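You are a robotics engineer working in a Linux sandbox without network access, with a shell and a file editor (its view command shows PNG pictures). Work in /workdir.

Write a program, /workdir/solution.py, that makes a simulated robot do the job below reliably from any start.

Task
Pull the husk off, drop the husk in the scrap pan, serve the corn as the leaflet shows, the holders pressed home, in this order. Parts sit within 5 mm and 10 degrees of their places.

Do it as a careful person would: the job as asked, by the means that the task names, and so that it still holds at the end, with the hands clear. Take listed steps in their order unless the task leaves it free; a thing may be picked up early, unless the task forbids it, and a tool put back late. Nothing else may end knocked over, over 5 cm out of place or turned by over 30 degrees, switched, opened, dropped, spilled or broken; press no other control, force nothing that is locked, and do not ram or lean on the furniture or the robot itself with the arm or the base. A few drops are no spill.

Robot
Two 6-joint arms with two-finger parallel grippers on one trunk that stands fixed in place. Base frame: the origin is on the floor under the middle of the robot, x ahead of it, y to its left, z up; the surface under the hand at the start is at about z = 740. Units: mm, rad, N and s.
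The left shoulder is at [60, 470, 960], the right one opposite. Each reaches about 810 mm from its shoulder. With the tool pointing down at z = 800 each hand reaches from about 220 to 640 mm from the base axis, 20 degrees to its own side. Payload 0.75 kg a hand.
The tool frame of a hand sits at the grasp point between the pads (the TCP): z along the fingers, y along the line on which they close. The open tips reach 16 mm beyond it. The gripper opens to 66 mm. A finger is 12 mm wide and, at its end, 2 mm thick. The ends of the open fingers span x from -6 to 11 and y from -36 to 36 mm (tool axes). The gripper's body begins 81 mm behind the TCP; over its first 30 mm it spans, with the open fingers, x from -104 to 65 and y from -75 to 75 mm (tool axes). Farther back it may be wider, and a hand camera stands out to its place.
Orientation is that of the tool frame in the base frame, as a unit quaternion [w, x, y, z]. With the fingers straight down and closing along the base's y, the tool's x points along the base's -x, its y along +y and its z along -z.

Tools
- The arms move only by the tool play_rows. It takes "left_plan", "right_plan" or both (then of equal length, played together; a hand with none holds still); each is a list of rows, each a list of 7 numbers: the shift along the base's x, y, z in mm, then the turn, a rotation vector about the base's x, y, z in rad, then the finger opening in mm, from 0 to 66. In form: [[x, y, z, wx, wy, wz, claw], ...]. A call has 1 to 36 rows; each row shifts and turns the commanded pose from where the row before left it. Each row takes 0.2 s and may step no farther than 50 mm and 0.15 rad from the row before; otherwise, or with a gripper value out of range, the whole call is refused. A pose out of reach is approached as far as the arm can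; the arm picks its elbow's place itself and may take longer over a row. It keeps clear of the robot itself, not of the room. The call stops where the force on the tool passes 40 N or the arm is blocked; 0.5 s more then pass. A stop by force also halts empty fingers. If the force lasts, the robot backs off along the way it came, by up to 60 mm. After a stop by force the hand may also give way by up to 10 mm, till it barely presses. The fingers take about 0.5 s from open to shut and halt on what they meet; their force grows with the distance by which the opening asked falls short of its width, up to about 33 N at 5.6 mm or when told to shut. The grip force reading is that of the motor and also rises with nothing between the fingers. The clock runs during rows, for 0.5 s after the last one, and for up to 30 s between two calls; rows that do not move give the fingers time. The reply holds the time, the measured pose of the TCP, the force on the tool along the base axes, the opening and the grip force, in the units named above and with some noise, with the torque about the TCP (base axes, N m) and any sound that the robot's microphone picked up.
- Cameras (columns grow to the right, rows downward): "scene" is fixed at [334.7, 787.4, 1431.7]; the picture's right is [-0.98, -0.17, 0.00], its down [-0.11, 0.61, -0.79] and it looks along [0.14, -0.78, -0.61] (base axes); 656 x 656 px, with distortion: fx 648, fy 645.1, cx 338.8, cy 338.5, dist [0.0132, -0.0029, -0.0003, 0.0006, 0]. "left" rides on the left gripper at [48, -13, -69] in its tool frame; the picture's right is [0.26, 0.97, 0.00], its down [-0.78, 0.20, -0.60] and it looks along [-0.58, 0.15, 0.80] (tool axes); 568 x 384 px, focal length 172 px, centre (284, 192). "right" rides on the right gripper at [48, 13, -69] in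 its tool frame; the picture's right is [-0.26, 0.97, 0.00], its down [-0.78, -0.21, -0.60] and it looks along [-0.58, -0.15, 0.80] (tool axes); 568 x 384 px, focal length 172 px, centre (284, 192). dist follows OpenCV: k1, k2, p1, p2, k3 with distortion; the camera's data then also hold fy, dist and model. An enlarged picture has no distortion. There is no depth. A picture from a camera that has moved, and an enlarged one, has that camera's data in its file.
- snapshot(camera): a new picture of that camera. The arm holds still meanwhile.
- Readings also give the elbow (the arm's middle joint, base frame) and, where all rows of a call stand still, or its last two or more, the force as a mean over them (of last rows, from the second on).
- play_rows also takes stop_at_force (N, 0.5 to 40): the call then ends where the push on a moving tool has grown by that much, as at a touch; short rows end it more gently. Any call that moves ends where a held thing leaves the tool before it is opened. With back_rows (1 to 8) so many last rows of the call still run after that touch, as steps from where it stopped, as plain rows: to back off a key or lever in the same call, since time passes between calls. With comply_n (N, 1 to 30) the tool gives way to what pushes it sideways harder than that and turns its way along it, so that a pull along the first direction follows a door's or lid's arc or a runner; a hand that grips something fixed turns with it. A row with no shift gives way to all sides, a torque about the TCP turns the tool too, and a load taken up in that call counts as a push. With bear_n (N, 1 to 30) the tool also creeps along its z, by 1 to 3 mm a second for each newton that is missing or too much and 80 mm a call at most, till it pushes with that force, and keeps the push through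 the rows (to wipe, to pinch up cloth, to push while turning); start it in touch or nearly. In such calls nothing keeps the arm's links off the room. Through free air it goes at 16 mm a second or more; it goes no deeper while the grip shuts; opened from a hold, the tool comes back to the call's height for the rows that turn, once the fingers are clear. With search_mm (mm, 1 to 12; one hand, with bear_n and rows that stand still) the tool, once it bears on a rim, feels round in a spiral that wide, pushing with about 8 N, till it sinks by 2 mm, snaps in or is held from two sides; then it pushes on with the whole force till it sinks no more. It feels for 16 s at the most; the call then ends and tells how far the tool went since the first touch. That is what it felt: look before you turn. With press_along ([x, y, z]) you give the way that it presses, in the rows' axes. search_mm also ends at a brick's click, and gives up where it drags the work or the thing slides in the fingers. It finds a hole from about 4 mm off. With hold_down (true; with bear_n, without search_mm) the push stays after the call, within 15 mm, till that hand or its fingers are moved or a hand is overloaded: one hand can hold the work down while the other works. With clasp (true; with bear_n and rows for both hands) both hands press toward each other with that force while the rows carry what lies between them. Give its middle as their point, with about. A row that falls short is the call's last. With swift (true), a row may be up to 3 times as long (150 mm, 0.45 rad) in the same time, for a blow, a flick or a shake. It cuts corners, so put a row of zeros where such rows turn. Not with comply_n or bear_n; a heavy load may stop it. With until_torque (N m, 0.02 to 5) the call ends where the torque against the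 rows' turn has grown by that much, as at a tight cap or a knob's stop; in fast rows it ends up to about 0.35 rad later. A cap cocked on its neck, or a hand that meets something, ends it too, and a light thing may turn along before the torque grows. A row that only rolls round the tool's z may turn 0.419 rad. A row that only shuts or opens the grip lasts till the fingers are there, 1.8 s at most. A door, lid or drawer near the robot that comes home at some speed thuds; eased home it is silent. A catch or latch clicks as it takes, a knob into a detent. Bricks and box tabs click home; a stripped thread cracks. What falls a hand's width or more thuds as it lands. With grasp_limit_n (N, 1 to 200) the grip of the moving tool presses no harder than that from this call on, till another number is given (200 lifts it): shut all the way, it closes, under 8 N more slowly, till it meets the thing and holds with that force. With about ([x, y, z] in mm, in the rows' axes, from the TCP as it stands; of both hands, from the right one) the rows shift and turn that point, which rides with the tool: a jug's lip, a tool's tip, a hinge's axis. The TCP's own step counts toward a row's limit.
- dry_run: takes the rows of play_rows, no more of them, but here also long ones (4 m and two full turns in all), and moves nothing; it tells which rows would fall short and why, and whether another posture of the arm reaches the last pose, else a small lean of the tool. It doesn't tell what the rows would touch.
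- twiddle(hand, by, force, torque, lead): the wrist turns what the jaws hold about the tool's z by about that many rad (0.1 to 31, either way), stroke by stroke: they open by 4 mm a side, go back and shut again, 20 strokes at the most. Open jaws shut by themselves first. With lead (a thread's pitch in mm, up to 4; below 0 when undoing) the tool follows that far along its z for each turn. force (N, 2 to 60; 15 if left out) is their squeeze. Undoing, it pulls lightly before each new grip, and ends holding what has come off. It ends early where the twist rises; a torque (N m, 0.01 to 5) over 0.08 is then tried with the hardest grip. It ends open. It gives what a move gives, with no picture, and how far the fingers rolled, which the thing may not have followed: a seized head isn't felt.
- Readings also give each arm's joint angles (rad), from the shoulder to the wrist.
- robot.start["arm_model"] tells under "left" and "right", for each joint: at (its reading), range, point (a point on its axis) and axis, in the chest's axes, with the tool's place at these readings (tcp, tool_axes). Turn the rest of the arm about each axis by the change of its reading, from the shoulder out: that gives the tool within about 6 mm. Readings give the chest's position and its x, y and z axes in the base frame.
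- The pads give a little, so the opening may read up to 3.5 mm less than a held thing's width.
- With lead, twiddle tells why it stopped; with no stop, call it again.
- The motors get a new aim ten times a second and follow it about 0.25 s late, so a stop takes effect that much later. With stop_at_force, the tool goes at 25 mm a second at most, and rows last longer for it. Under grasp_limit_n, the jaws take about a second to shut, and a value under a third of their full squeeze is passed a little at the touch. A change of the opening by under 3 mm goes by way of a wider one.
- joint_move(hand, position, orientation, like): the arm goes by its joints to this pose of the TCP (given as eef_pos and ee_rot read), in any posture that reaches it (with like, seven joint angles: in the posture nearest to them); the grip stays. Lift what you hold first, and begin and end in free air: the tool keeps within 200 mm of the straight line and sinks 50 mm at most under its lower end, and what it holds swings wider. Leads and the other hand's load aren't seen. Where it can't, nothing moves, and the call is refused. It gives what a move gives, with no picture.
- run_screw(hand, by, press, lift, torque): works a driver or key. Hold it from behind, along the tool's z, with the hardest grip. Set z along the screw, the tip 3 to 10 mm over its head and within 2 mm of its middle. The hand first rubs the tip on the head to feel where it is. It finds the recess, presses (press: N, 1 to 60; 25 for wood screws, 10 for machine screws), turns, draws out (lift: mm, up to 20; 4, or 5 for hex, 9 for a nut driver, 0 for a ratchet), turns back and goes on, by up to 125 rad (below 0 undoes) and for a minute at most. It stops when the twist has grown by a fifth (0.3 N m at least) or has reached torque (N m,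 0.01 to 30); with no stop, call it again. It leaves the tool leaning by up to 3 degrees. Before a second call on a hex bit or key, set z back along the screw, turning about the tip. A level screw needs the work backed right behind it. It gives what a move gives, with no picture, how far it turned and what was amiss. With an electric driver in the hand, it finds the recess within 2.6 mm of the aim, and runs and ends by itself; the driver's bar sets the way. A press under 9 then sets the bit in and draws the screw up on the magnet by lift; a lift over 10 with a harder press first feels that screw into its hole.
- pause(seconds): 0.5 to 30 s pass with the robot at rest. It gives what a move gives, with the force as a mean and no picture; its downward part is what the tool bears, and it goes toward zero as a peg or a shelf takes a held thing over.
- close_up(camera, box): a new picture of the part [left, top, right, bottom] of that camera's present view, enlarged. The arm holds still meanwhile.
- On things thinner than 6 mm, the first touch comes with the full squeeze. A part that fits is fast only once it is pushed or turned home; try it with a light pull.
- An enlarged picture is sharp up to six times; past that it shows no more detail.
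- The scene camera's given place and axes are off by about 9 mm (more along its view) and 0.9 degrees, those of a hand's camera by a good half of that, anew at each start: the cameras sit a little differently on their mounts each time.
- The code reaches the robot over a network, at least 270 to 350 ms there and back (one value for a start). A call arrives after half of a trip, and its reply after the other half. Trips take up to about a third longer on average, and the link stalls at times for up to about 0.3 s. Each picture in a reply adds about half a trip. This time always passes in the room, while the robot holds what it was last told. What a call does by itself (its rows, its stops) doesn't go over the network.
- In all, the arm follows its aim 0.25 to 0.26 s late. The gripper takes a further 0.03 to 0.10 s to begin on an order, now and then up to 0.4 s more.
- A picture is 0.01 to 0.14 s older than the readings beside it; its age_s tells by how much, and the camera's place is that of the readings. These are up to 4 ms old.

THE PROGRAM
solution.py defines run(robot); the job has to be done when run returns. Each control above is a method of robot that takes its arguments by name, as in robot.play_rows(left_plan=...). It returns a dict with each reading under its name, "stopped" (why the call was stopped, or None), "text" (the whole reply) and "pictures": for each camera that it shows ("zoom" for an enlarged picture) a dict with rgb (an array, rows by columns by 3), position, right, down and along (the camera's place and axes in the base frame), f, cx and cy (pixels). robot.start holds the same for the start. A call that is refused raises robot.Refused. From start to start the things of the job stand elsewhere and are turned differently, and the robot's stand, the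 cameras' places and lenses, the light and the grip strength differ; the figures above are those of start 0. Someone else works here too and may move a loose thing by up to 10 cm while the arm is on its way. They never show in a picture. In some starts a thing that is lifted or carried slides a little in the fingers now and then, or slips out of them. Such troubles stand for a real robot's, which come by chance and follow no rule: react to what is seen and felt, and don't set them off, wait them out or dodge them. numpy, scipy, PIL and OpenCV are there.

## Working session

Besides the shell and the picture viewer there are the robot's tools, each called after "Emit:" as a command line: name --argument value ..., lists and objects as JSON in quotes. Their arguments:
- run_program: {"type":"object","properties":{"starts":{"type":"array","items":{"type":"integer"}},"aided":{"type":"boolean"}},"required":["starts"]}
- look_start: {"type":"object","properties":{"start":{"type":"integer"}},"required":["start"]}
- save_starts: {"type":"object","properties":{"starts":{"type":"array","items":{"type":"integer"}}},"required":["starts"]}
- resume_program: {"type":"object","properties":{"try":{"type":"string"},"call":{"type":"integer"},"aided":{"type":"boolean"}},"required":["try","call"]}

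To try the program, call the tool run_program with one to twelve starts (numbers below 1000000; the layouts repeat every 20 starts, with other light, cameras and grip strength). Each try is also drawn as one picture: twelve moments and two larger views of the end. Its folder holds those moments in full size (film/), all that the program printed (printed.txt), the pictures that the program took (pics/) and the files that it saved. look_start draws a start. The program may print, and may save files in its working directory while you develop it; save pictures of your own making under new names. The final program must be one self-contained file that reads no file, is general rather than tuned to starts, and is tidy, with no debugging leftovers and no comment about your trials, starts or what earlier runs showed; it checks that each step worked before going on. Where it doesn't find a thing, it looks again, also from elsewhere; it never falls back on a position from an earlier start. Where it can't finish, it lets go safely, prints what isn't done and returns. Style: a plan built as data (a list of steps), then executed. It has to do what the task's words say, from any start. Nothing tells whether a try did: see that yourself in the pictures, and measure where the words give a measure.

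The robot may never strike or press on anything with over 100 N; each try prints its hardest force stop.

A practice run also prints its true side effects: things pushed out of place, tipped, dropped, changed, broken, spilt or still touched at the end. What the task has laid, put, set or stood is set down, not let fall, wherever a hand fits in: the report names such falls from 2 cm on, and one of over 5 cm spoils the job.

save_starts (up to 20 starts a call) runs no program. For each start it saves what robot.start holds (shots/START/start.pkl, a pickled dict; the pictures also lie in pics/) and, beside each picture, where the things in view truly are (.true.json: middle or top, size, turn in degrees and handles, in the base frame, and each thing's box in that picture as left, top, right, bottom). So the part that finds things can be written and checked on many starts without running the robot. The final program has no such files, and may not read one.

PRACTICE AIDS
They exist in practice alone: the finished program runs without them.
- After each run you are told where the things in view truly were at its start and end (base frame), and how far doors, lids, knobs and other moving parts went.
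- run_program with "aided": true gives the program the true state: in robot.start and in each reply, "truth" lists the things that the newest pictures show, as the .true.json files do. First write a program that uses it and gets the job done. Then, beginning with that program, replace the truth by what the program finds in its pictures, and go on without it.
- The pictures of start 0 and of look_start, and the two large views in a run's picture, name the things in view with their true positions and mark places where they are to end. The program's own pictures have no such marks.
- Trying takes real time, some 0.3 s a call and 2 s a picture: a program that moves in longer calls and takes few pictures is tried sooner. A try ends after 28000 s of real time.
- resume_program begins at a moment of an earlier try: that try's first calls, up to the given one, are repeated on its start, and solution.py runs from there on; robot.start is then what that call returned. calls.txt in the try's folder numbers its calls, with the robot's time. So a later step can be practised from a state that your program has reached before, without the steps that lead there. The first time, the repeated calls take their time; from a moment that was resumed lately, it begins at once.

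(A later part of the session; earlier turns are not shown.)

```bash
cd /workdir; cat src/e_things.py src/f_scene.py src/g_grips.py src/m_survey.py
```

```text
# ---------------------------------------------------------------- round things
# Each has its axis along the z of its frame.

def along(point, axis):
    """A frame at a point with its z along an axis; its x is level."""
    z = unit(axis)
    x = unit(np.cross(UP, z)) if abs(z[2]) < 0.999 else unit(np.cross([0, 1, 0], z))
    return Pose(point, np.stack([x, np.cross(z, x), z], 1))


def greenness(c):
    return np.minimum(c[..., 1] - c[..., 0], 1.5 * (c[..., 1] - c[..., 2])) / (c.sum(-1) + 0.3)


def holder_green(c):
    return 1.5 * np.clip(greenness(c), -0.02, 0.14)


def leaf_green(c):
    return 3.5 * np.clip(greenness(c), -0.06, 0.03)


def corn_yellow(c):
    red = np.maximum(c[..., 0] - c[..., 1], 0)
    return 2.5 * np.clip((c[..., 1] - c[..., 2] - 1.7 * red) / (c.sum(-1) + 0.3), -0.03, 0.09)


def china_white(c):
    return 0.3 * (c[..., 1] + c[..., 2])


def tin_grey(c):
    blue = blueness(c)
    return 1.5 * np.where(blue < 0.05, np.clip(blue, -0.12, 0), -0.12)


class Kind:
    """A kind of round thing.

    It has a mass, a colour that sets it off, and convex parts as they look. rest is the height of its axis when it
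    lies, and rough tells how far its outline may stray from the parts (mm)."""

    def __init__(self, name, mass, colour, rest, rough, *parts):
        self.name, self.mass, self.colour, self.rest, self.rough = name, mass, colour, rest, rough
        self.parts = [turned_part(*profile) for profile in parts]
        self.points = np.vstack(self.parts)
        self.radius = self.points[:, 0].max()
        self.ends = vec(self.points[:, 2].min(), self.points[:, 2].max())


# A holder's frame lies under its collar, and z points along the handle, away from the spike.
# An ear is a cob in its husk. Ear and husk have the frame of that cob, and z points to the husk's tip.
# The other frames lie in the middle.
SPIKE, HANDLE = 20.0, 40.0
COB_RADIUS, COB_END, COB_AXIS_Z = 22.0, 75.0, 30.5
CROCK_HALF = 18.0

HOLDER = Kind("holder", 0.0, holder_green, 10, 2.2, [(0, 10.9), (0.8, 11.25), (3, 11.25), (5, 8.3)],
              [(5, 8.1), (35, 8.1), (39, 7), (HANDLE, 6)])
COLLAR_RIM = circle(vec(0, 0, 3), HOLDER.radius, 120)
COB = Kind("cob", 0.2, corn_yellow, COB_RADIUS, 5,
           [(s * z, r) for s in (-1, 1) for z, r in ((76.5, 17), (75, 20.5), (71, 23.2), (62, 24.2), (20, 24.2))])
LEAVES = [(-36, 28), (20, 28), (80, 28), (108, 23), (122, 15), (132, 7)]
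HUSK = Kind("husk", 0.04, leaf_green, 26, 5, LEAVES)
EAR = Kind("ear", 0.24, corn_yellow, 26, 5, LEAVES, [(-76.5, 17), (-75, 20.5), (-71, 23.2), (-62, 24.2), (-30, 24.2)])
CROCK = Kind("crock", 0.08, china_white, 22, 0.8, [(-CROCK_HALF, 22), (CROCK_HALF, 22)])

# Doubt about a pose: mm along its own x, y and z, and rad about its x and y.
STANDING, LYING = vec(7, 7, 0.4, 0.005, 0.005), vec(6, 0.5, 10, 0.01, 0.08)
IN_THE_AIR, IN_OWN_HAND = vec(1.5, 1.5, 4, 0.05, 0.04), vec(2, 2, 2, 0.06, 0.06)
HANGING = vec(2, 2, 1.5, 0.005, 0.005)


def fit_pose(view, guess, doubt, features, reaches):
    def pose(x):
        return guess * Pose(np.zeros(3), np.eye(3)).nudged(np.r_[x * doubt, 0])

    fit = EdgeFit(view, lambda x: pose(x).inverse() * view.pose, np.zeros(5), features, reaches)
    fit.pose, fit.quality = pose(fit.x), fit.share
    return fit


def husk_at_tip(view, pose):
    """Whether the top of a lying ear is green toward its tip, and greener than at its bare end."""
    def green(first, last):
        x, z = np.meshgrid(np.arange(-12, 13, 3), np.arange(first, last, 3))
        top = pose.outer(np.stack([x, np.full(x.shape, 21), z], -1))
        return np.median(greenness(view.sample(view.image, view.project(top))))

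    return green(-30, 70) > max(0.004, green(-70, -42) + 0.005)


def fit_round(view, kind, guess, doubt):
    """Fits a round thing near a guessed pose. The fit's quality is low unless all sides that show are matched."""
    def outline(eye):
        return silhouette(kind.parts, eye, max(0.5, 1.5 * np.linalg.norm(eye.p) / view.f))

    view = view.coarser(max(1, kind.rough / 2 * view.f / np.linalg.norm(guess.p - view.pose.p)))
    reaches = np.geomspace(7 + kind.rough, kind.rough, 4)[[0, 1, 2, 3, 3]]
    fit = fit_pose(view, guess, doubt, [(unhidden(view, outline), colour_step(kind.colour))], reaches)
    if fit.score:
        eye = fit.pose.inverse() * view.pose
        fit.quality = min(fit.share, fit.score / (0.6 * len(outline(eye))))
        if abs(unit(eye.p)[2]) < 0.9:
            ends = np.abs(fit.points[:, 2] - kind.ends.mean()) > 0.46 * np.ptp(kind.ends)
            fit.quality = min(fit.quality, 0.2 + fit.good[ends].sum() / (ends.sum() + 2))
    return fit


def fit_held(view, kind, guess):
    """Fits a thing in the camera's own hand.

    Of a holder, the collar and the handle's end stand clear, and the curve of the collar's rim tells its tilt.
    The crock is seen from its top, which does not tell its tilt; it hangs as it stood."""
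    def ends(eye):
        edges = silhouette(HOLDER.parts, eye, 0.4)
        beside_spike = np.abs(np.cross(unit(eye.p * [1, 1, 0]), edges[:, :3])[:, 2]) > 3
        return edges[(edges[:, 2] < 4.5) & beside_spike | (edges[:, 2] > HANDLE - 2.5)]

    def rim(eye):
        return COLLAR_RIM[COLLAR_RIM[:, :2] @ unit(eye.p[:2]) > 4]

    def sides(profile):
        green = np.pad(greenness(profile), ((0, 0), (2, 2)), "edge")
        return green[:, :-6], green[:, 6:], profile[:, 2:] - profile[:, :-2]

    def green_ends(profile):
        inner, outer, step = sides(profile)
        return np.linalg.norm(step, axis=-1) * (inner - outer > 0.03)

    def green_brightens(profile):
        inner, outer, step = sides(profile)
        return step[..., 1] * (np.minimum(inner, outer) > 0.03)

    if kind is not HOLDER:
        return fit_round(view, kind, guess, HANGING if kind is CROCK else IN_OWN_HAND)
    return fit_pose(view, guess, IN_OWN_HAND, [(ends, green_ends), (rim, green_brightens)], (5, 3, 2, 1.2, 0.7, 0.6))


def fit_stuck(view, guess):
    """Fits a holder that sticks in a cob, by the part of its handle that the cob does not hide."""
    def handle(eye):
        edges = silhouette(HOLDER.parts, eye, 0.8)
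        return edges[edges[:, 2] > HANDLE / 2]

    view = view.coarser(max(1, HOLDER.rough / 2 * view.f / np.linalg.norm(guess.p - view.pose.p)))
    features = [(unhidden(view, handle), colour_step(holder_green))]
    fit = best(fit_pose(view, guess.shifted(mm * guess.R[:, 2]), LYING, features, (8, 5, 3, 2.2, 2.2))
               for mm in (0, -6, 8, 15))
    if fit.score:
        tip = fit.points[:, 2] > HANDLE - 1.5
        fit.quality = min(fit.share, fit.good[tip].sum() / (tip.sum() + 4))
    return fit


def box_distance(points, half, radius=0.0):
    """Signed distance to a box round the origin, with these half sizes and rounded edges."""
    out = np.abs(points) - half + radius
    return np.linalg.norm(np.maximum(out, 0), axis=-1) + np.minimum(out.max(-1), 0) - radius


def patches(view, colour, near, reach, half, radius, yaws=(0,), count=8):
    """Level frames round a point in which a rounded box stands out in a colour, with its contrast, best first."""
    step = max(1.5, min(half) / 14)
    size = int((np.hypot(*half) + 12) / step)
    span = step * np.arange(-int(reach / step) - size, int(reach / step) + size + 1)
    ground = near + np.stack([*np.meshgrid(span, span), np.zeros((len(span),) * 2)], -1)
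    pixels = view.project(ground)
    seen = (view.shows(pixels) & (view.sample(finger_mask(view).astype(np.uint8), pixels) == 0)).astype(np.float32)
    value = colour(view.sample(view.image, pixels)).astype(np.float32) * seen
    stencil = (ground - near)[len(span) // 2 - size:, len(span) // 2 - size:][:2 * size + 1, :2 * size + 1]
    contrasts = []
    for yaw in yaws:
        depth = box_distance((stencil @ rot_z(yaw))[..., :2], half, radius)
        bands = [(band / band.sum()).astype(np.float32) for band in (abs(depth + 9) < 8, abs(depth - 6.5) < 4.5)]
        (inner, outer), shares = ([cv2.filter2D(image, -1, band) for band in bands] for image in (value, seen))
        shown = np.clip(np.minimum(*shares), 0, 1)
        contrasts.append((inner / np.maximum(shares[0], 0.1) - outer / np.maximum(shares[1], 0.1))
                         * np.sqrt(shown) * (shown > 0.35))
    contrast = np.max(contrasts, 0) * (np.linalg.norm(ground - near, axis=-1) < reach)
    found = []
    while len(found) < count and contrast.max() > 0.015:
        top = np.unravel_index(contrast.argmax(), contrast.shape)
        frame = Pose(ground[top], rot_z(yaws[np.argmax([c[top] for c in contrasts])]))
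        found.append((frame, contrast[top]))
        contrast[box_distance(frame.inner(ground)[..., :2], half, radius) < 0.5 * min(half)] = 0
    return found


def find_lying(view, kind, near, reach, count):
    """Fits of things of this kind whose axes lie level round a point."""
    half, fits = vec(np.ptp(kind.ends) / 2, kind.radius), []
    for frame, _ in patches(view, kind.colour, near, reach, half, 8, np.arange(0, 180, 6) * DEG, count):
        guesses = [along(frame.p - kind.ends.mean() * axis, axis) for axis in (frame.R[:, 0], -frame.R[:, 0])]
        both = [fit_round(view, kind, guess, LYING) for guess in guesses]
        fits.append(best(fit for fit in both if kind is not EAR or husk_at_tip(view, fit.pose)))
    return [fit for fit in fits if fit]


def find_standing(view, kind, near, reach, count):
    """Fits of things of this kind that stand round a point."""
    middle = kind.ends.mean() * UP
    found = patches(view, kind.colour, near + middle, reach, vec(1, 1) * kind.radius, kind.radius, count=count)
    return [fit_round(view, kind, along(frame.p - middle, UP), STANDING) for frame, _ in found]


PAN_HALF = vec(137.5, 62.5, 50)


def find_pan(view, near):
    """The pan's frame on the table, with x along it toward the left; or None."""
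    rim = vec(*near[:2], TABLE + PAN_HALF[2])
    for frame, contrast in patches(view, tin_grey, rim, 200, PAN_HALF[:2], 15, np.arange(44, 137, 2) * DEG, 1):
        if contrast > 0.045:
            return frame.shifted(-PAN_HALF[2] * UP)
    return None


def leaves_in_pan(view, pan):
    """The part of the pan's floor that leaves are seen to cover."""
    x, y = np.meshgrid(np.arange(-120, 121, 3), np.arange(-45, 46, 3))
    pixels = view.project(pan.outer(np.stack([x, y, 0 * x + 35], -1)))
    seen = view.shows(pixels) & (view.sample(finger_mask(view).astype(np.uint8), pixels) == 0)
    return np.mean(seen & (greenness(view.sample(view.image, pixels)) > 0.004))


def find_hole(view, guess, outward):
    """The ray (base frame) to the dark dot in a cob's end face near a guessed point, or None."""
    face, step = along(guess, outward), 0.25
    u, v = np.meshgrid(np.arange(-16, 16, step), np.arange(-34, 34, step))
    pixels = view.project(face.outer(np.stack([u, v, 0 * u], -1)))
    image = cv2.GaussianBlur(view.sample(view.image, pixels), (0, 0), 0.5 / step)
    corn = (2 * image[..., 0] - image[..., 2]) * view.shows(pixels)
    ring = np.sort([np.roll(corn, np.round(p[:2] / step).astype(int), (0, 1)) for p in circle(0, 4.5, 12)], 0)[2]
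    contrast = (ring - corn) / (ring + 0.1) * view.shows(pixels, 8) * (np.abs(u) < 11) * (np.abs(v) < 29)
    top = np.unravel_index(contrast.argmax(), u.shape)
    if contrast[top] < 0.2:
        return None
    dark = np.clip(0.7 * ring[top] + 0.3 * corn[top] - corn, 0, 0.3 * (ring[top] - corn[top]))
    dark *= np.hypot(u - u[top], v - v[top]) < 4
    return unit(face.outer(vec((dark * u).sum(), (dark * v).sum(), 0) / dark.sum()) - view.pose.p)


def cob_shift(before, after, hole, outward):
    """How far outward a cob has moved between two pictures, by the kernels on top of its end; or None."""
    step, face = 0.3, along(hole, outward)

    def kernels(view, lengths, arc):
        length, angle = np.meshgrid(np.arange(*lengths, step), np.arange(-arc, arc, step) / COB_RADIUS)
        points = np.stack([COB_RADIUS * np.sin(angle), COB_RADIUS * np.cos(angle), length], -1)
        image = view.sample(view.image, view.project(face.outer(points)))
        return cv2.GaussianBlur(image, (0, 0), 0.4 / step) - cv2.GaussianBlur(image, (0, 0), 4 / step)

    match = cv2.matchTemplate(kernels(after, (-27, 14), 15), kernels(before, (-15, 2), 11), cv2.TM_CCOEFF_NORMED)
    _, likeness, _, (column, _) = cv2.minMaxLoc(match)
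    log("likeness %.2f" % likeness, round(column * step - 12, 1))
    return column * step - 12 if likeness > 0.45 else None


# ---------------------------------------------------------------- what stands where

BOARD_TOP, BLOCK_TOP, PAN_FLOOR = TABLE + 12, TABLE + 36, TABLE + 4
BOARD_HALF, BLOCK_HALF, TRAY_HALF = vec(150, 137, 12), vec(45, 90, 36), vec(60, 135, 12)
ROOM = 8.0      # mm that the hands like to keep from what they pass


class Thing:
    """A round thing."""

    def __init__(self, kind, pose):
        self.kind, self.pose = kind, pose
        self.placed = False     # it has come to its place
        self.doubted = False    # it may have been pushed since it was seen
        self.holders = {}       # of a cob: those that stick in it, by the side
        self.presses = 0        # how often they have been pressed in; twice for a press in which both snapped

    def seen_from(self, frame):
        return Thing(self.kind, frame.inverse() * self.pose)

    @property
    def axis(self):
        return self.pose.R[:, 2]

    @property
    def upright(self):
        return self.axis[2] > 0.9

    def distance(self, points):
        x, y, z = np.moveaxis(self.pose.inner(points), -1, 0)
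        half = vec(self.kind.radius, np.ptp(self.kind.ends) / 2)
        return box_distance(np.stack([np.hypot(x, y), z - self.kind.ends.mean()], -1), half)

    def surroundings(self):
        """The corners of a box round it, with some room."""
        return self.pose.outer([(x, y, z) for x in (-1, 1) for y in (-1, 1) for z in self.kind.ends + [-9, 9]]
                               * vec(self.kind.radius + 9, self.kind.radius + 9, 1))


def hand_points(width):
    """Points all over the side of the hand that faces the work, in the tool's frame."""
    points = []
    for z in np.r_[np.arange(-58, TIP_Z, 4.5), TIP_Z]:
        back, front, thick = (np.interp(z, FINGER_SECTIONS[:, 0], FINGER_SECTIONS[:, k]) for k in (1, 2, 3))
        points += [(x, s * (width / 2 * GAP_PER_WIDTH + t), z)
                   for x in np.linspace(back, front, 3) for t in (0, thick) for s in (-1, 1)]
    for a, b, half in (((-25, -81), (25, -81), 75), ((-25, -81), (-102, -96), 25), ((-102, -96), (-111, -117), 25),
                       ((-111, -117), (-45, -210), 35), ((40, -70), (65, -78), 35), ((65, -78), (45, -210), 35)):
        points += [(x, y, z) for x, z in np.linspace(a, b, 8) for y in np.linspace(-half, half, half // 6)]
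    return np.array(points)


class Scene:
    """What is known of the table: the frames of the dishes and boards, and the things that no hand holds."""

    def __init__(self):
        self.server = self.server_found = self.pan = None
        self.board = self.tray = self.block = None      # the cobs' board, the holders' board and the block on it
        self.things = []
        self.served = []    # the cobs in their grooves
        self.lost = []      # things that are not where they were

    def loose(self, kind):
        return [thing for thing in self.things if thing.kind is kind and not thing.placed]

    def groove(self, number):
        return along(self.server.outer([GROOVES[number], 0, COB_AXIS_Z]), self.server.R[:, 1])

    def ring(self):
        return along(self.server.outer([RING_X, 0, PLATE_Z + CROCK_HALF]), UP)

    def move_server(self, pose):
        for thing in self.things:
            if thing.placed:
                thing.pose = pose * self.server.inverse() * thing.pose
        self.server = pose

    def boxes(self):
        """The pan and the boards: frame, half sizes and the height at which things rest on them."""
        boxes = ((self.pan, PAN_HALF, PAN_FLOOR), (self.block, BLOCK_HALF, BLOCK_TOP),
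                 (self.tray, TRAY_HALF, BOARD_TOP), (self.board, BOARD_HALF, BOARD_TOP))
        return [box for box in boxes if box[0]]

    def support(self, points):
        """The heights of what lies under these points."""
        heights = [TABLE + server_height(*self.server.inner(points).T[:2])]
        heights += [top * np.all(np.abs(frame.inner(points)[:, :2]) < half[:2], 1) for frame, half, top in self.boxes()]
        return np.max(heights, 0)

    def at_rest(self, kind, pose):
        """The pose of a lying thing once it is level and on what is under it."""
        height = self.support(pose.outer(np.outer(0.8 * np.linspace(*kind.ends, 9), UP))).max() + kind.rest
        return along(vec(*pose.p[:2], height), pose.R[:, 2] * [1, 1, 0])

    def distances(self, points, but=()):
        """How near these points come to the table, the server, and each box and thing."""
        x, y, z = self.server.inner(points).T
        found = [z, np.maximum(np.maximum(np.abs(x) - PLATE_X, np.abs(y) - PLATE_Y), z - server_height(x, y))]
        found += [box_distance(frame.inner(points), half) for frame, half, _ in self.boxes()]
        found += [thing.distance(points) for thing in self.things if thing not in but]
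        return np.array([d.min() for d in found])

    def squeeze(self, arm, poses, width, but=(), cargo=np.zeros((0, 3))):
        """How tight it is for a hand in these poses: 0 with room to spare, infinite if it can't be there."""
        if any(arm.solve(pose) is None for pose in poses):
            return np.inf
        points = np.vstack([hand_points(width), cargo])
        gaps = self.distances(np.vstack([pose.outer(points) for pose in poses]), but)
        return np.inf if gaps.min() < -0.5 else (np.maximum(ROOM - gaps, 0) ** 2).sum()


def roomiest(options, squeeze):
    """The option with the least squeeze, earlier ones being favoured; None if none will do."""
    costs = [squeeze(option) + 0.7 * rank for rank, option in enumerate(options)]
    return options[np.argmin(costs)] if costs and min(costs) < np.inf else None


# ---------------------------------------------------------------- grips

PAD_X = 2.7       # the middle of the fingertips along the tool's x
OPENING = {HOLDER: 32, COB: 62, EAR: 66, HUSK: 66, CROCK: 62}
LET_GO = {HOLDER: 26, COB: 54, EAR: 62, HUSK: 62, CROCK: 52}
GRIPPED = {HOLDER: (9, 18), COB: (35, 48), EAR: (37, 57), HUSK: (40, 57), CROCK: (35, 47)}


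def in_hand(angle, at, depth):
    """The pose in the tool's frame of a round thing that is gripped at its own z = at, so deep beyond the TCP.

    Its -z makes this angle (degrees) with the fingers, toward the camera's side."""
    R = rot_y(angle * DEG + np.pi)
    return Pose(vec(PAD_X, 0, depth) - at * R[:, 2], R)


def aim(held, place, wrist):
    """The tool pose that has a held round thing in a place, with the wrist off to this side of its axis."""
    def frame(z, side):
        x = unit(side - (side @ z) * z)
        return np.stack([x, np.cross(z, x), z], 1)

    R = frame(place.R[:, 2], wrist) @ frame(held.R[:, 2], -UP).T
    return Pose(place.p - R @ held.p, R)


class Grip:
    """A way to take a thing: its pose in the hand, the wrist's side, and how far back and up the hand starts."""

    def __init__(self, held, wrist, back=0, up=0):
        self.held, self.wrist, self.back, self.up = held, wrist, back, up
        self.width = None      # the opening that is chosen for it

    def pose(self, place, away=0.0):
        """The tool's pose; away runs from 0 in the grip to 1 where the hand starts."""
        pose = aim(self.held, place, self.wrist)
        return pose.shifted(away * (self.up * UP - self.back * pose.R[:, 2]))


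def banked(place, angles=(0, 14, -14, 27, -27)):
    """Sides for the wrist above a lying thing."""
    return [np.cos(a * DEG) * UP + np.sin(a * DEG) * place.R[:, 0] for a in angles]


def lying_grips(place, angles, at, depth=7, back=0, up=60):
    return [Grip(in_hand(angle, at, depth), wrist, back, up) for wrist in banked(place) for angle in angles]


def standing_grips(held, heading, spread, back, up, step=10):
    """Grips with the fingers pointing about this heading, give or take the spread (degrees)."""
    turns = sorted(range(-spread, spread + 1, step), key=abs)
    return [Grip(held, -level(heading + a * DEG), back, up) for a in turns]


# ---------------------------------------------------------------- getting ready

WOOD = vec(1.135, 1, 0.815)      # the table's hue in a balanced picture


def viewpoint(arm, target, heading, lean, roll, distance):
    """A pose that has the target in the free part of the hand's picture; angles in degrees, as for the right hand."""
    m = INWARD[arm.side]
    R = tool_axes(m * heading * DEG, lean * DEG) @ rot_z(m * roll * DEG)
    sight = R @ arm.mount.R @ unit(vec(0, -0.35, 1))
    return arm.raised(Pose(target - distance * sight - R @ arm.mount.p, R))


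def first_sight(rig, arm, server):
    """Looks over the middle of the table until the server is seen."""
    spots = [vec(440, y, TABLE) for y in (0, -90, 90, 0)]
    for target, distance in zip(([server.p] if server else []) + spots, (300, 300, 330, 330, 380)):
        rig.go(arm, viewpoint(arm, target, 90, 35, 0, distance))
        fit = seek_server(rig.look(arm))
        if fit:
            return fit.server
    raise Trouble("the server was not found")


def find_mount(rig, arm, server):
    for shift in (-45, -20, -70):
        above = server.outer([shift, -10 * INWARD[arm.side], 120])
        rig.go(arm, arm.raised(Pose(above, tool_axes(INWARD[arm.side] * 90 * DEG, 35 * DEG))))
        mount = calibrate_mount(rig.look(arm, (194, 100, 374, 222)))
        if mount:
            return mount
    raise Trouble(f"the {arm.side} camera does not see its fingers")


def white_balance(views, server):
    """The gains that give the wood round the server the same hue for every camera."""
    points = np.array([(x, y, 0) for x in range(-150, 200, 4) for y in range(-130, 131, 4)])
    points = server.outer(points[box_distance(points[:, :2], vec(PLATE_X, PLATE_Y)) > 12])
    colours = np.vstack([view.sample(view.image, view.project(points))[view.shows(view.project(points))]
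                         for view in views])
    wood = colours[(blueness(colours) < -0.045) & (colours.max(1) < 0.98) & (colours.min(1) > 0.3)]
    return WOOD / np.median(wood / wood[:, 1:2], 0)


def calibrate(rig):
    """Measures the joint offsets and camera mounts of both arms against the server, and returns its pose."""
    server, sightings = None, []
    for arm in rig.arms:
        server = first_sight(rig, arm, server)
        arm.mount = find_mount(rig, arm, server)
        for angles in ((90, 30, -10, 260), (110, 55, -60, 270), (-30, 40, 90, 270), (30, 40, 0, 270)):
            rig.go(arm, viewpoint(arm, server.p, *angles))
            view = rig.look(arm)
            fit = seek_server(view, server)
            if fit:
                sightings.append((view, fit))
        rig.park(arm)
    while all(sum(view.arm is arm for view, _ in sightings) >= 3 for arm in rig.arms):
        server, errors, misses = adjust_arms(sightings, server)
        log("calibration", misses.max().round(2), min(round(float(f.share), 2) for _, f in sightings), len(misses))
        if misses.max() < 1.3:
            for arm in rig.arms:
                arm.offset, arm.mount = errors[arm][:6], arm.mount.nudged(errors[arm][6:])
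                arm.gains = arm.gains * white_balance([view for view, _ in sightings if view.arm is arm], server)
            return server
        del sightings[misses.argmax()]
    raise Trouble("the views of the server do not agree")
```

```bash
cd /workdir; cat src/n_handle.py
```

```text
# ---------------------------------------------------------------- looking things up

LOOKOUTS = [("right", 450, -290), ("left", 440, 255), ("right", 430, -70), ("left", 430, 70),
            ("right", 380, -380), ("left", 380, 390), ("right", 540, -200), ("left", 540, 200),
            ("right", 330, -170), ("left", 330, 170), ("left", 520, 400)]
FOOT = {HOLDER: BLOCK_TOP, CROCK: BOARD_TOP + CROCK_HALF}      # the height of the frames of things that stand


def lookouts(rig, near):
    """Yields pictures of the table from one place after another, those near a point first, and their middles."""
    for side, x, y in sorted(LOOKOUTS, key=lambda spot: np.hypot(spot[1] - near[0], spot[2] - near[1])):
        arm = getattr(rig, side)
        rig.go(arm, viewpoint(arm, vec(x, y, TABLE + 35), 90, 12, 0, 370))
        yield rig.look(arm), vec(x, y, 0)


def new_things(known, kind, fits, least):
    """Things for the good fits that do not belong to any known one, best first."""
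    found = []
    for fit in sorted(fits, key=lambda fit: -fit.quality):
        core = fit.pose.outer(np.outer(kind.ends.mean() + np.ptp(kind.ends) * vec(-0.3, 0, 0.3), UP))
        if fit.quality > least and all(other.distance(core).min() > 0 for other in known + found):
            found.append(Thing(kind, fit.pose))
    return found


def row_frame(things, heading):
    """The frame on the table under the middle of things in rows; its x lies along them, near this heading."""
    points = np.array([thing.pose.p for thing in things]) * [1, 1, 0]
    middle = points.mean(0)
    lengthwise = heading_of(np.linalg.svd(points - middle)[2][0])
    return planar(*middle[:2], heading + wrap(2 * (lengthwise - heading)) / 2)


def survey_right(rig, scene):
    """Finds the pan, and the holders in their block."""
    for view, spot in lookouts(rig, vec(450, -400)):
        scene.pan = scene.pan or find_pan(view, spot + [50, 0, 0])
        fits = find_standing(view, HOLDER, spot + BLOCK_TOP * UP, 220, 8)
        holders = new_things([], HOLDER, fits, 0.25)
        log("holders", [round(f.quality, 2) for f in fits], scene.pan and scene.pan.p)
        if scene.pan and len(holders) == 8:
            block = row_frame(holders, 90 * DEG) * Pose(np.zeros(3), rot_z(-90 * DEG))
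            if all(np.all(np.abs(block.inner(h.pose.p)[:2]) < BLOCK_HALF[:2] - 10) for h in holders):
                scene.block, scene.tray = block, block.shifted(-36 * block.R[:, 1])
                scene.things += holders
                return
    raise Trouble("the pan and the eight holders were not found")


def survey_left(rig, scene):
    """Finds the ear, the bare cobs and their board."""
    for view, spot in lookouts(rig, vec(440, 280)):
        found = []
        for kind, count in ((EAR, 1), (COB, 3)):
            fits = find_lying(view, kind, spot + (BOARD_TOP + kind.rest) * UP, 220, 6)
            log(kind.name, [round(f.quality, 2) for f in fits])
            found += new_things(found, kind, fits, 0.3)[:count]
        if len(found) == 4:
            row = row_frame(found[1:], 0)
            scene.board = row.shifted(row.R @ vec(-39, 48, 0))
            scene.things += found
            return
    raise Trouble("the ear and the three bare cobs were not found")


def search(rig, scene, kind, near):
    """Looks from one place after another until no thing of this kind is lost, or all places are tried."""
    for view, spot in lookouts(rig, near):
        fits = find_standing(view, kind, spot + FOOT[kind] * UP, 220, 10) if kind in FOOT else []
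        if kind is not CROCK:
            fits += find_lying(view, kind, spot + (TABLE + 8 + kind.rest) * UP, 220, 12)
        log("search", kind.name, view.name[:4], [round(f.quality, 2) for f in fits])
        for thing in new_things(scene.things, kind, fits, 0.22):
            lost = [other for other in scene.lost if other.kind is kind]
            if lost and confirm(rig, scene, view, thing):
                scene.things.append(thing)
                scene.lost.remove(lost[0])
        if not any(other.kind is kind for other in scene.lost):
            return


def confirm(rig, scene, view, thing):
    """Tells by an enlarged picture whether a thing is there, and is not just a known one seen against the table."""
    if not thing.upright:
        middle = thing.pose.outer(thing.kind.ends.mean() * UP)
        height = scene.at_rest(thing.kind, thing.pose).p[2]
        thing.pose = thing.pose.shifted(view.on_plane(view.project(middle), height) - middle)
    middle = thing.pose.outer(thing.kind.ends.mean() * UP)
    sight = middle + np.outer(np.arange(0, 70, 4), unit(view.pose.p - middle))
    if any(other.distance(sight).min() < 0 for other in scene.things if other.kind is thing.kind):
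        return False
    fit = fit_round(rig.look_closely(view.arm, thing.surroundings()), thing.kind, thing.pose,
                    STANDING if thing.upright else LYING)
    log("confirm", thing.kind.name, round(fit.quality, 2), fit.pose.p, fit.pose.R[:, 2])
    thing.pose = fit.pose
    return fit.quality > 0.4


def find(rig, scene, kind):
    """The loose things of a kind; lost ones are looked for first."""
    for thing in scene.lost:
        if thing.kind is kind:
            search(rig, scene, kind, thing.pose.p)
            break
    if not scene.loose(kind):
        raise Trouble(f"no {kind.name} was found")
    return scene.loose(kind)


def mislay(scene, *things):
    for thing in things:
        if thing in scene.things:
            scene.things.remove(thing)
            scene.lost.append(thing)


def see(rig, scene, arm, thing):
    """Looks at a thing from close by and puts its pose right. Returns whether it was seen."""
    kind, resting = thing.kind, thing in scene.things
    doubt = IN_THE_AIR if not resting else STANDING if thing.upright else LYING
    if doubt is LYING and not thing.placed:
        thing.pose = scene.at_rest(kind, thing.pose)
    view = rig.look(arm)
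    fits = [fit_stuck(view, thing.pose) if kind is HOLDER and thing.placed else fit_round(view, kind, thing.pose, doubt)]
    if resting and not thing.placed and fits[0].quality < 0.6:
        fits += (find_standing if thing.upright else find_lying)(view, kind, thing.pose.p, 120, 4)
    others = [other for other in scene.things if other is not thing and other.kind is kind]
    found = new_things(others, kind, fits, 0.35 if kind is HOLDER else 0.42)
    log("see", kind.name, view.name[:4], [round(f.quality, 2) for f in fits[:3]], found and (found[0].pose.p - thing.pose.p).round(1))
    if found:
        axis = found[0].axis * (np.sign(found[0].axis @ thing.axis) if kind is COB else 1)
        thing.pose = along(found[0].pose.p, axis)
    return bool(found)


def see_held(rig, arm, view=None):
    """Looks how a thing sits in the fingers, in which it may have turned or slid."""
    thing, pads = arm.thing, Pose(vec(PAD_X, 0, 7), np.eye(3))
    thing.pose = arm.pose * arm.held
    view = view or rig.look_closely(arm, thing.surroundings())
    for slides in ([(0, 0)], itertools.product((0, -7, 7), (0, 5))):
        slips = [pads * Pose(vec(x, 0, z), rot_y(a * DEG)) * pads.inverse() for x, z in slides
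                 for a in ([0] if thing.kind is CROCK else [0, -10, 10, -20, 20])]
        fit = best(fit_held(view, thing.kind, arm.pose * slip * arm.held) for slip in slips)
        if fit.quality > 0.62:
            break
    log("held", thing.kind.name, view.name[:4], round(fit.quality, 2), (arm.pose.inverse() * fit.pose).p - arm.held.p, np.round(np.arccos(-(arm.pose.inverse() * fit.pose).R[2, 2]) / DEG))
    if fit.quality > 0.35:
        thing.pose, arm.held = fit.pose, arm.pose.inverse() * fit.pose


def see_server(rig, scene, view):
    """Puts the server's pose right as this picture shows it. Returns whether it was seen about where it stood."""
    known, spread = scene.server, vec(5, 5, 1.5, 0.004, 0.004, 0.02)
    held = [Thing(arm.thing.kind, arm.pose * arm.held) for arm in rig.arms if arm.thing]
    feature = server_feature(view, [thing.seen_from(known) for thing in scene.things + held])

    def fitted(x, shift, reaches):
        return EdgeFit(view, lambda x: known.nudged(x * spread).inverse() * view.pose,
                       x + np.r_[shift, 0, 0, 0] / spread, [feature], reaches)

    # Its edges lie so close together that a fit can settle on the next one.
    rough = best(fitted(0, mm * known.R[:, 0], (7, 4, 2)) for mm in (0, -7, 7))
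    fits = {mm: fitted(rough.x, mm * known.R[:, 1], (2.5, 1.6, 1.2)) for mm in (0, -5.5, 5.5)}
    fit = fits[max(fits, key=lambda mm: fits[mm].score - abs(mm))]
    log("server", view.name[:4], round(fit.share, 2), round(fit.score), fit.x * spread * [1, 1, 1, 57, 57, 57])
    if fit.share < 0.3 or fit.score < 15:
        return False
    across = np.abs(fit.points[:, 1]) > GROOVE_END - 1
    if fit.good[across].sum() < 0.35 * across.sum() - 1:
        return False
    seen, middle = known.nudged(fit.x * spread), fit.points[fit.good].mean(0)
    under, yaw = view.on_plane(view.project(seen.outer(middle)), TABLE + middle[2]), heading_of(seen.R[:, 0])
    scene.move_server(planar(*(under - rot_z(yaw) @ middle)[:2], yaw))
    return True


def find_server(rig, scene):
    """Looks for the server from other places: where it stood, or else anywhere."""
    for view, _ in lookouts(rig, scene.server.p):
        if see_server(rig, scene, view):
            return
        served = [thing.seen_from(scene.server) for thing in scene.things if thing.placed]
        fit = seek_server(view, doubt=0.3, served=served)
        if fit:
            home = scene.server.inverse() * scene.server_found
            scene.move_server(fit.server)
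            see_server(rig, scene, view)
            scene.server_found = scene.server * home
            return
    raise Trouble("the server was not found")


def check_server(rig, scene, arm):
    """Looks how the server stands from where a hand is, and returns the picture.

    If the server isn't made out, it is looked for from elsewhere, and the hand comes back to it."""
    view, beside = rig.look(arm), scene.server.inverse() * arm.pose
    if not see_server(rig, scene, view):
        find_server(rig, scene)
        rig.go(arm, scene.server * beside)
        view = rig.look(arm)
        see_server(rig, scene, view)
    return view


# ---------------------------------------------------------------- taking and leaving

def choose_grip(scene, arm, thing, grips, place=None):
    """The roomiest of the ways that grips(place) lists to take a thing, with its opening; or None."""
    place = place or thing.pose
    for width in (OPENING[thing.kind], LET_GO[thing.kind]):
        grip = roomiest(grips(place), lambda grip: scene.squeeze(
            arm, [grip.pose(place, away) for away in (0, 0.5, 1)], width, [thing]))
        if grip:
            grip.width = width
            return grip
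    return None


def first_in_reach(scene, arms, things, grips):
    """The first of these things that one of these hands can take, with that hand."""
    for thing, arm in itertools.product(things, arms):
        if choose_grip(scene, arm, thing, grips):
            return arm, thing
    raise Trouble("what is needed next is out of reach")


def approach(rig, scene, arm, thing, grips, spying):
    """Brings the open hand close to a thing, by sight, and returns the grip to take it with."""
    def come(options):
        grip = choose_grip(scene, arm, thing, options)
        if grip is None:
            raise Trouble(f"the {arm.side} hand cannot get at the {thing.kind.name}")
        arm.claw = grip.width
        rig.go(arm, grip.pose(thing.pose, 1), alone=thing in scene.loose(thing.kind))
        return grip

    for _ in range(4):
        grip, expected = come(spying or grips), thing.pose
        if not see(rig, scene, arm, thing):
            mislay(scene, *[thing] * (not thing.placed))
            raise Trouble(f"the {thing.kind.name} is not where it was")
        if np.linalg.norm(thing.pose.p - expected.p) < 14 and thing.axis @ expected.R[:, 2] > 0.98:
            return come(grips) if spying else grip
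        if thing.kind is HOLDER and thing.upright:
            mislay(scene, *[holder for holder in scene.loose(HOLDER) if holder.upright])
            raise Trouble("the holders do not stand as they did")
    raise Trouble(f"the {thing.kind.name} does not keep still")


def take(rig, scene, arm, thing, grips, spying=None):
    """Takes hold of a thing.

    grips(pose) lists the ways to do so, the best first. The hand looks from where it starts, or else from where
    one of the spying grips would start."""
    grip = approach(rig, scene, arm, thing, grips, spying)
    narrow, wide = GRIPPED[thing.kind]
    try:
        rig.move(arm, grip.pose(thing.pose, 0.7), grip.pose(thing.pose), speed=55)
        rig.settle(arm, grip.pose(thing.pose))
        if not narrow < rig.grip(arm, 0) < wide:
            raise Trouble(f"the {arm.side} hand missed the {thing.kind.name}")
    except Trouble:
        log("missed", arm.width)
        rig.grip(arm, grip.width)
        rig.move(arm, grip.pose(thing.pose, 1), speed=55, free=False)
        raise
    log("shut", arm.side, thing.kind.name, arm.width, arm.error)
    seen = arm.pose.inverse() * thing.pose
    arm.thing, arm.held = thing, along(seen.p * [1, 0, 1], seen.R[:, 2] * [1, 0, 1])
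    if thing in scene.things:
        scene.things.remove(thing)


def let_go(rig, scene, arm, back=0, up=0):
    """Opens the hand and draws it away, back along its fingers and up."""
    thing, arm.thing, arm.bound = arm.thing, None, False
    if thing is not rig.other(arm).thing:
        thing.pose = along((arm.pose * arm.held).p, (arm.pose * arm.held).R[:, 2])
        scene.things.append(thing)
    rig.grip(arm, LET_GO[thing.kind])
    rig.move(arm, arm.pose.shifted(up * UP - back * arm.pose.R[:, 2]), speed=90, free=False)
    return thing


def slipped(arm):
    return arm.thing and arm.width < GRIPPED[arm.thing.kind][0]


def check_hold(*arms):
    for arm in arms:
        if slipped(arm):
            raise Trouble(f"the {arm.thing.kind.name} slipped out of the {arm.side} hand")


def hand_over(rig, scene, giver, place, wrist, grips):
    """One hand holds its thing out in a place, and the other takes it."""
    taker, thing = rig.other(giver), giver.thing
    rig.go(giver, aim(giver.held, place, wrist))
    check_hold(giver)
    thing.pose = giver.pose * giver.held
    take(rig, scene, taker, thing, grips)
    let_go(rig, scene, giver, back=50)
    check_hold(taker)


def choose_setting(scene, arm, kind, grips, place):
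    """The grip with which a hand can best set a thing down in a place, and how tight that is."""
    def squeeze(grip):
        return scene.squeeze(arm, [grip.pose(place).shifted(up * UP) for up in (1.5, 20, 45)], LET_GO[kind])

    grip = roomiest(grips, squeeze)
    return grip, squeeze(grip) if grip else np.inf


def carry(rig, scene, arm, pose):
    """Lifts what the hand holds and takes it to a pose, as low over the table as it can go."""
    start, cargo = arm.pose, arm.held.outer(arm.thing.kind.points)
    for rise in range(24, 80, 12):
        first = start.shifted(rise * UP)
        last = pose.shifted(max(first.p[2] - pose.p[2], 0) * UP)
        way = [first.towards(last, t) for t in np.linspace(0, 1, 30)]
        smooth = np.linalg.norm(rotvec(pose.R @ start.R.T)) < 100 * DEG and not arm.astray
        if smooth and scene.squeeze(arm, way, arm.width, cargo=cargo) < 10:
            rig.give_way(arm, pose)
            rig.move(arm, first, last, pose, speed=130)
            break
    else:
        rig.go(arm, pose)
    check_hold(arm)


def set_down(rig, arm, wrist, place):
    """Lowers what the hand holds into a place until it touches. Returns how far above the place that is."""
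    pose = aim(arm.held, place, wrist)
    rig.move(arm, pose.shifted(np.clip(arm.pose.p[2] - pose.p[2], 18, 45) * UP), pose.shifted(17 * UP), speed=45)
    if arm.error[2] > 8:
        raise Trouble(f"something is in the way of the {arm.thing.kind.name}")
    for height in (14, 11.5, 9.5):
        rig.ease({arm: arm.steer(pose.shifted(height * UP))})
    rig.settle(arm, pose.shifted(9.5 * UP), within=0.6)
    log("hover", arm.error)
    for height in (7, 4.5, 2, -0.5, -3):
        rig.ease({arm: arm.steer(pose.shifted(height * UP), UP)})
        if arm.error[2] > 1.2:
            break
    check_hold(arm)
    log("set down", height, (arm.pose * arm.held).p - place.p, arm.force)
    return (arm.pose * arm.held).p[2] - place.p[2]


def stands_in_hand(arm):
    """Whether what a hand holds is gripped from its top."""
    return arm.thing.kind in FOOT and abs(arm.held.R[2, 2]) > 0.7


def free_places(scene, kind, axes, near):
    """Yields poses with one of these axes in which a thing rests flat and clear of all else, near a point first."""
    spots = [vec(x, y, 0) for x in range(290, 560, 12) for y in range(-380, 381, 12)]
    for spot, axis in itertools.product(sorted(spots, key=lambda spot: np.linalg.norm((spot - near)[:2])), axes):
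        body = along(spot, axis).outer(kind.points[::4])
        heights = scene.support(body + 8 * unit((body - body.mean(0)) * [1, 1, 0]))
        lift = heights[0] - (body[:, 2].min() if axis[2] else -kind.rest)
        flat = (TABLE, BLOCK_TOP) if axis[2] else (TABLE, BLOCK_TOP, BOARD_TOP)      # the cobs' board has pegs
        if np.all(heights == heights[0]) and heights[0] in flat and body[:, 0].min() > 270:
            if scene.distances(body + (lift + 12) * UP).min() > 7:
                yield along(spot + lift * UP, axis)


def put_aside(rig, scene, arm, near, hardship=lambda place: 0):
    """Sets what a hand holds down in a free place near a point; hardship(place) tells how unfit one is."""
    kind, standing = arm.thing.kind, stands_in_hand(arm)

    def setting(place):
        if standing:
            grips = standing_grips(arm.held, heading_of(place.p - SHOULDER[arm.side]), 30, 0, 0, 15)
            place = place.shifted((SPIKE if kind is HOLDER else 0) * UP)
        else:
            grips = [Grip(arm.held, UP)]
            tips = grips[0].pose(place).outer(hand_points(arm.width))[:, 2].min()
            place = place.shifted(np.clip(place.p[2] - kind.rest + 1 - tips, 0, 15) * UP)
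        return place, *choose_setting(scene, arm, kind, grips, place)

    axes = [UP] if standing else [level(a * DEG) for a in (90, -90, 180)]
    settings = (setting(place) for place in free_places(scene, kind, axes, near))
    chosen = roomiest(list(itertools.islice((s for s in settings if s[1]), 25)), lambda s: s[2] + hardship(s[0]))
    if chosen is None:
        raise Trouble(f"there is no place to set the {kind.name} down")
    place, grip, _ = chosen
    log("aside", place.p, place.R[:, 2])
    carry(rig, scene, arm, grip.pose(place).shifted(22 * UP))
    set_down(rig, arm, grip.wrist, place)
    thing = let_go(rig, scene, arm, up=50)
    if kind is CROCK:
        thing.pose = along(vec(*thing.pose.p[:2], place.p[2]), UP)
    elif standing:
        mislay(scene, thing)


def empty_hand(rig, scene, arm):
    if arm.thing:
        put_aside(rig, scene, arm, vec(380, -200 * INWARD[arm.side], 0))
```

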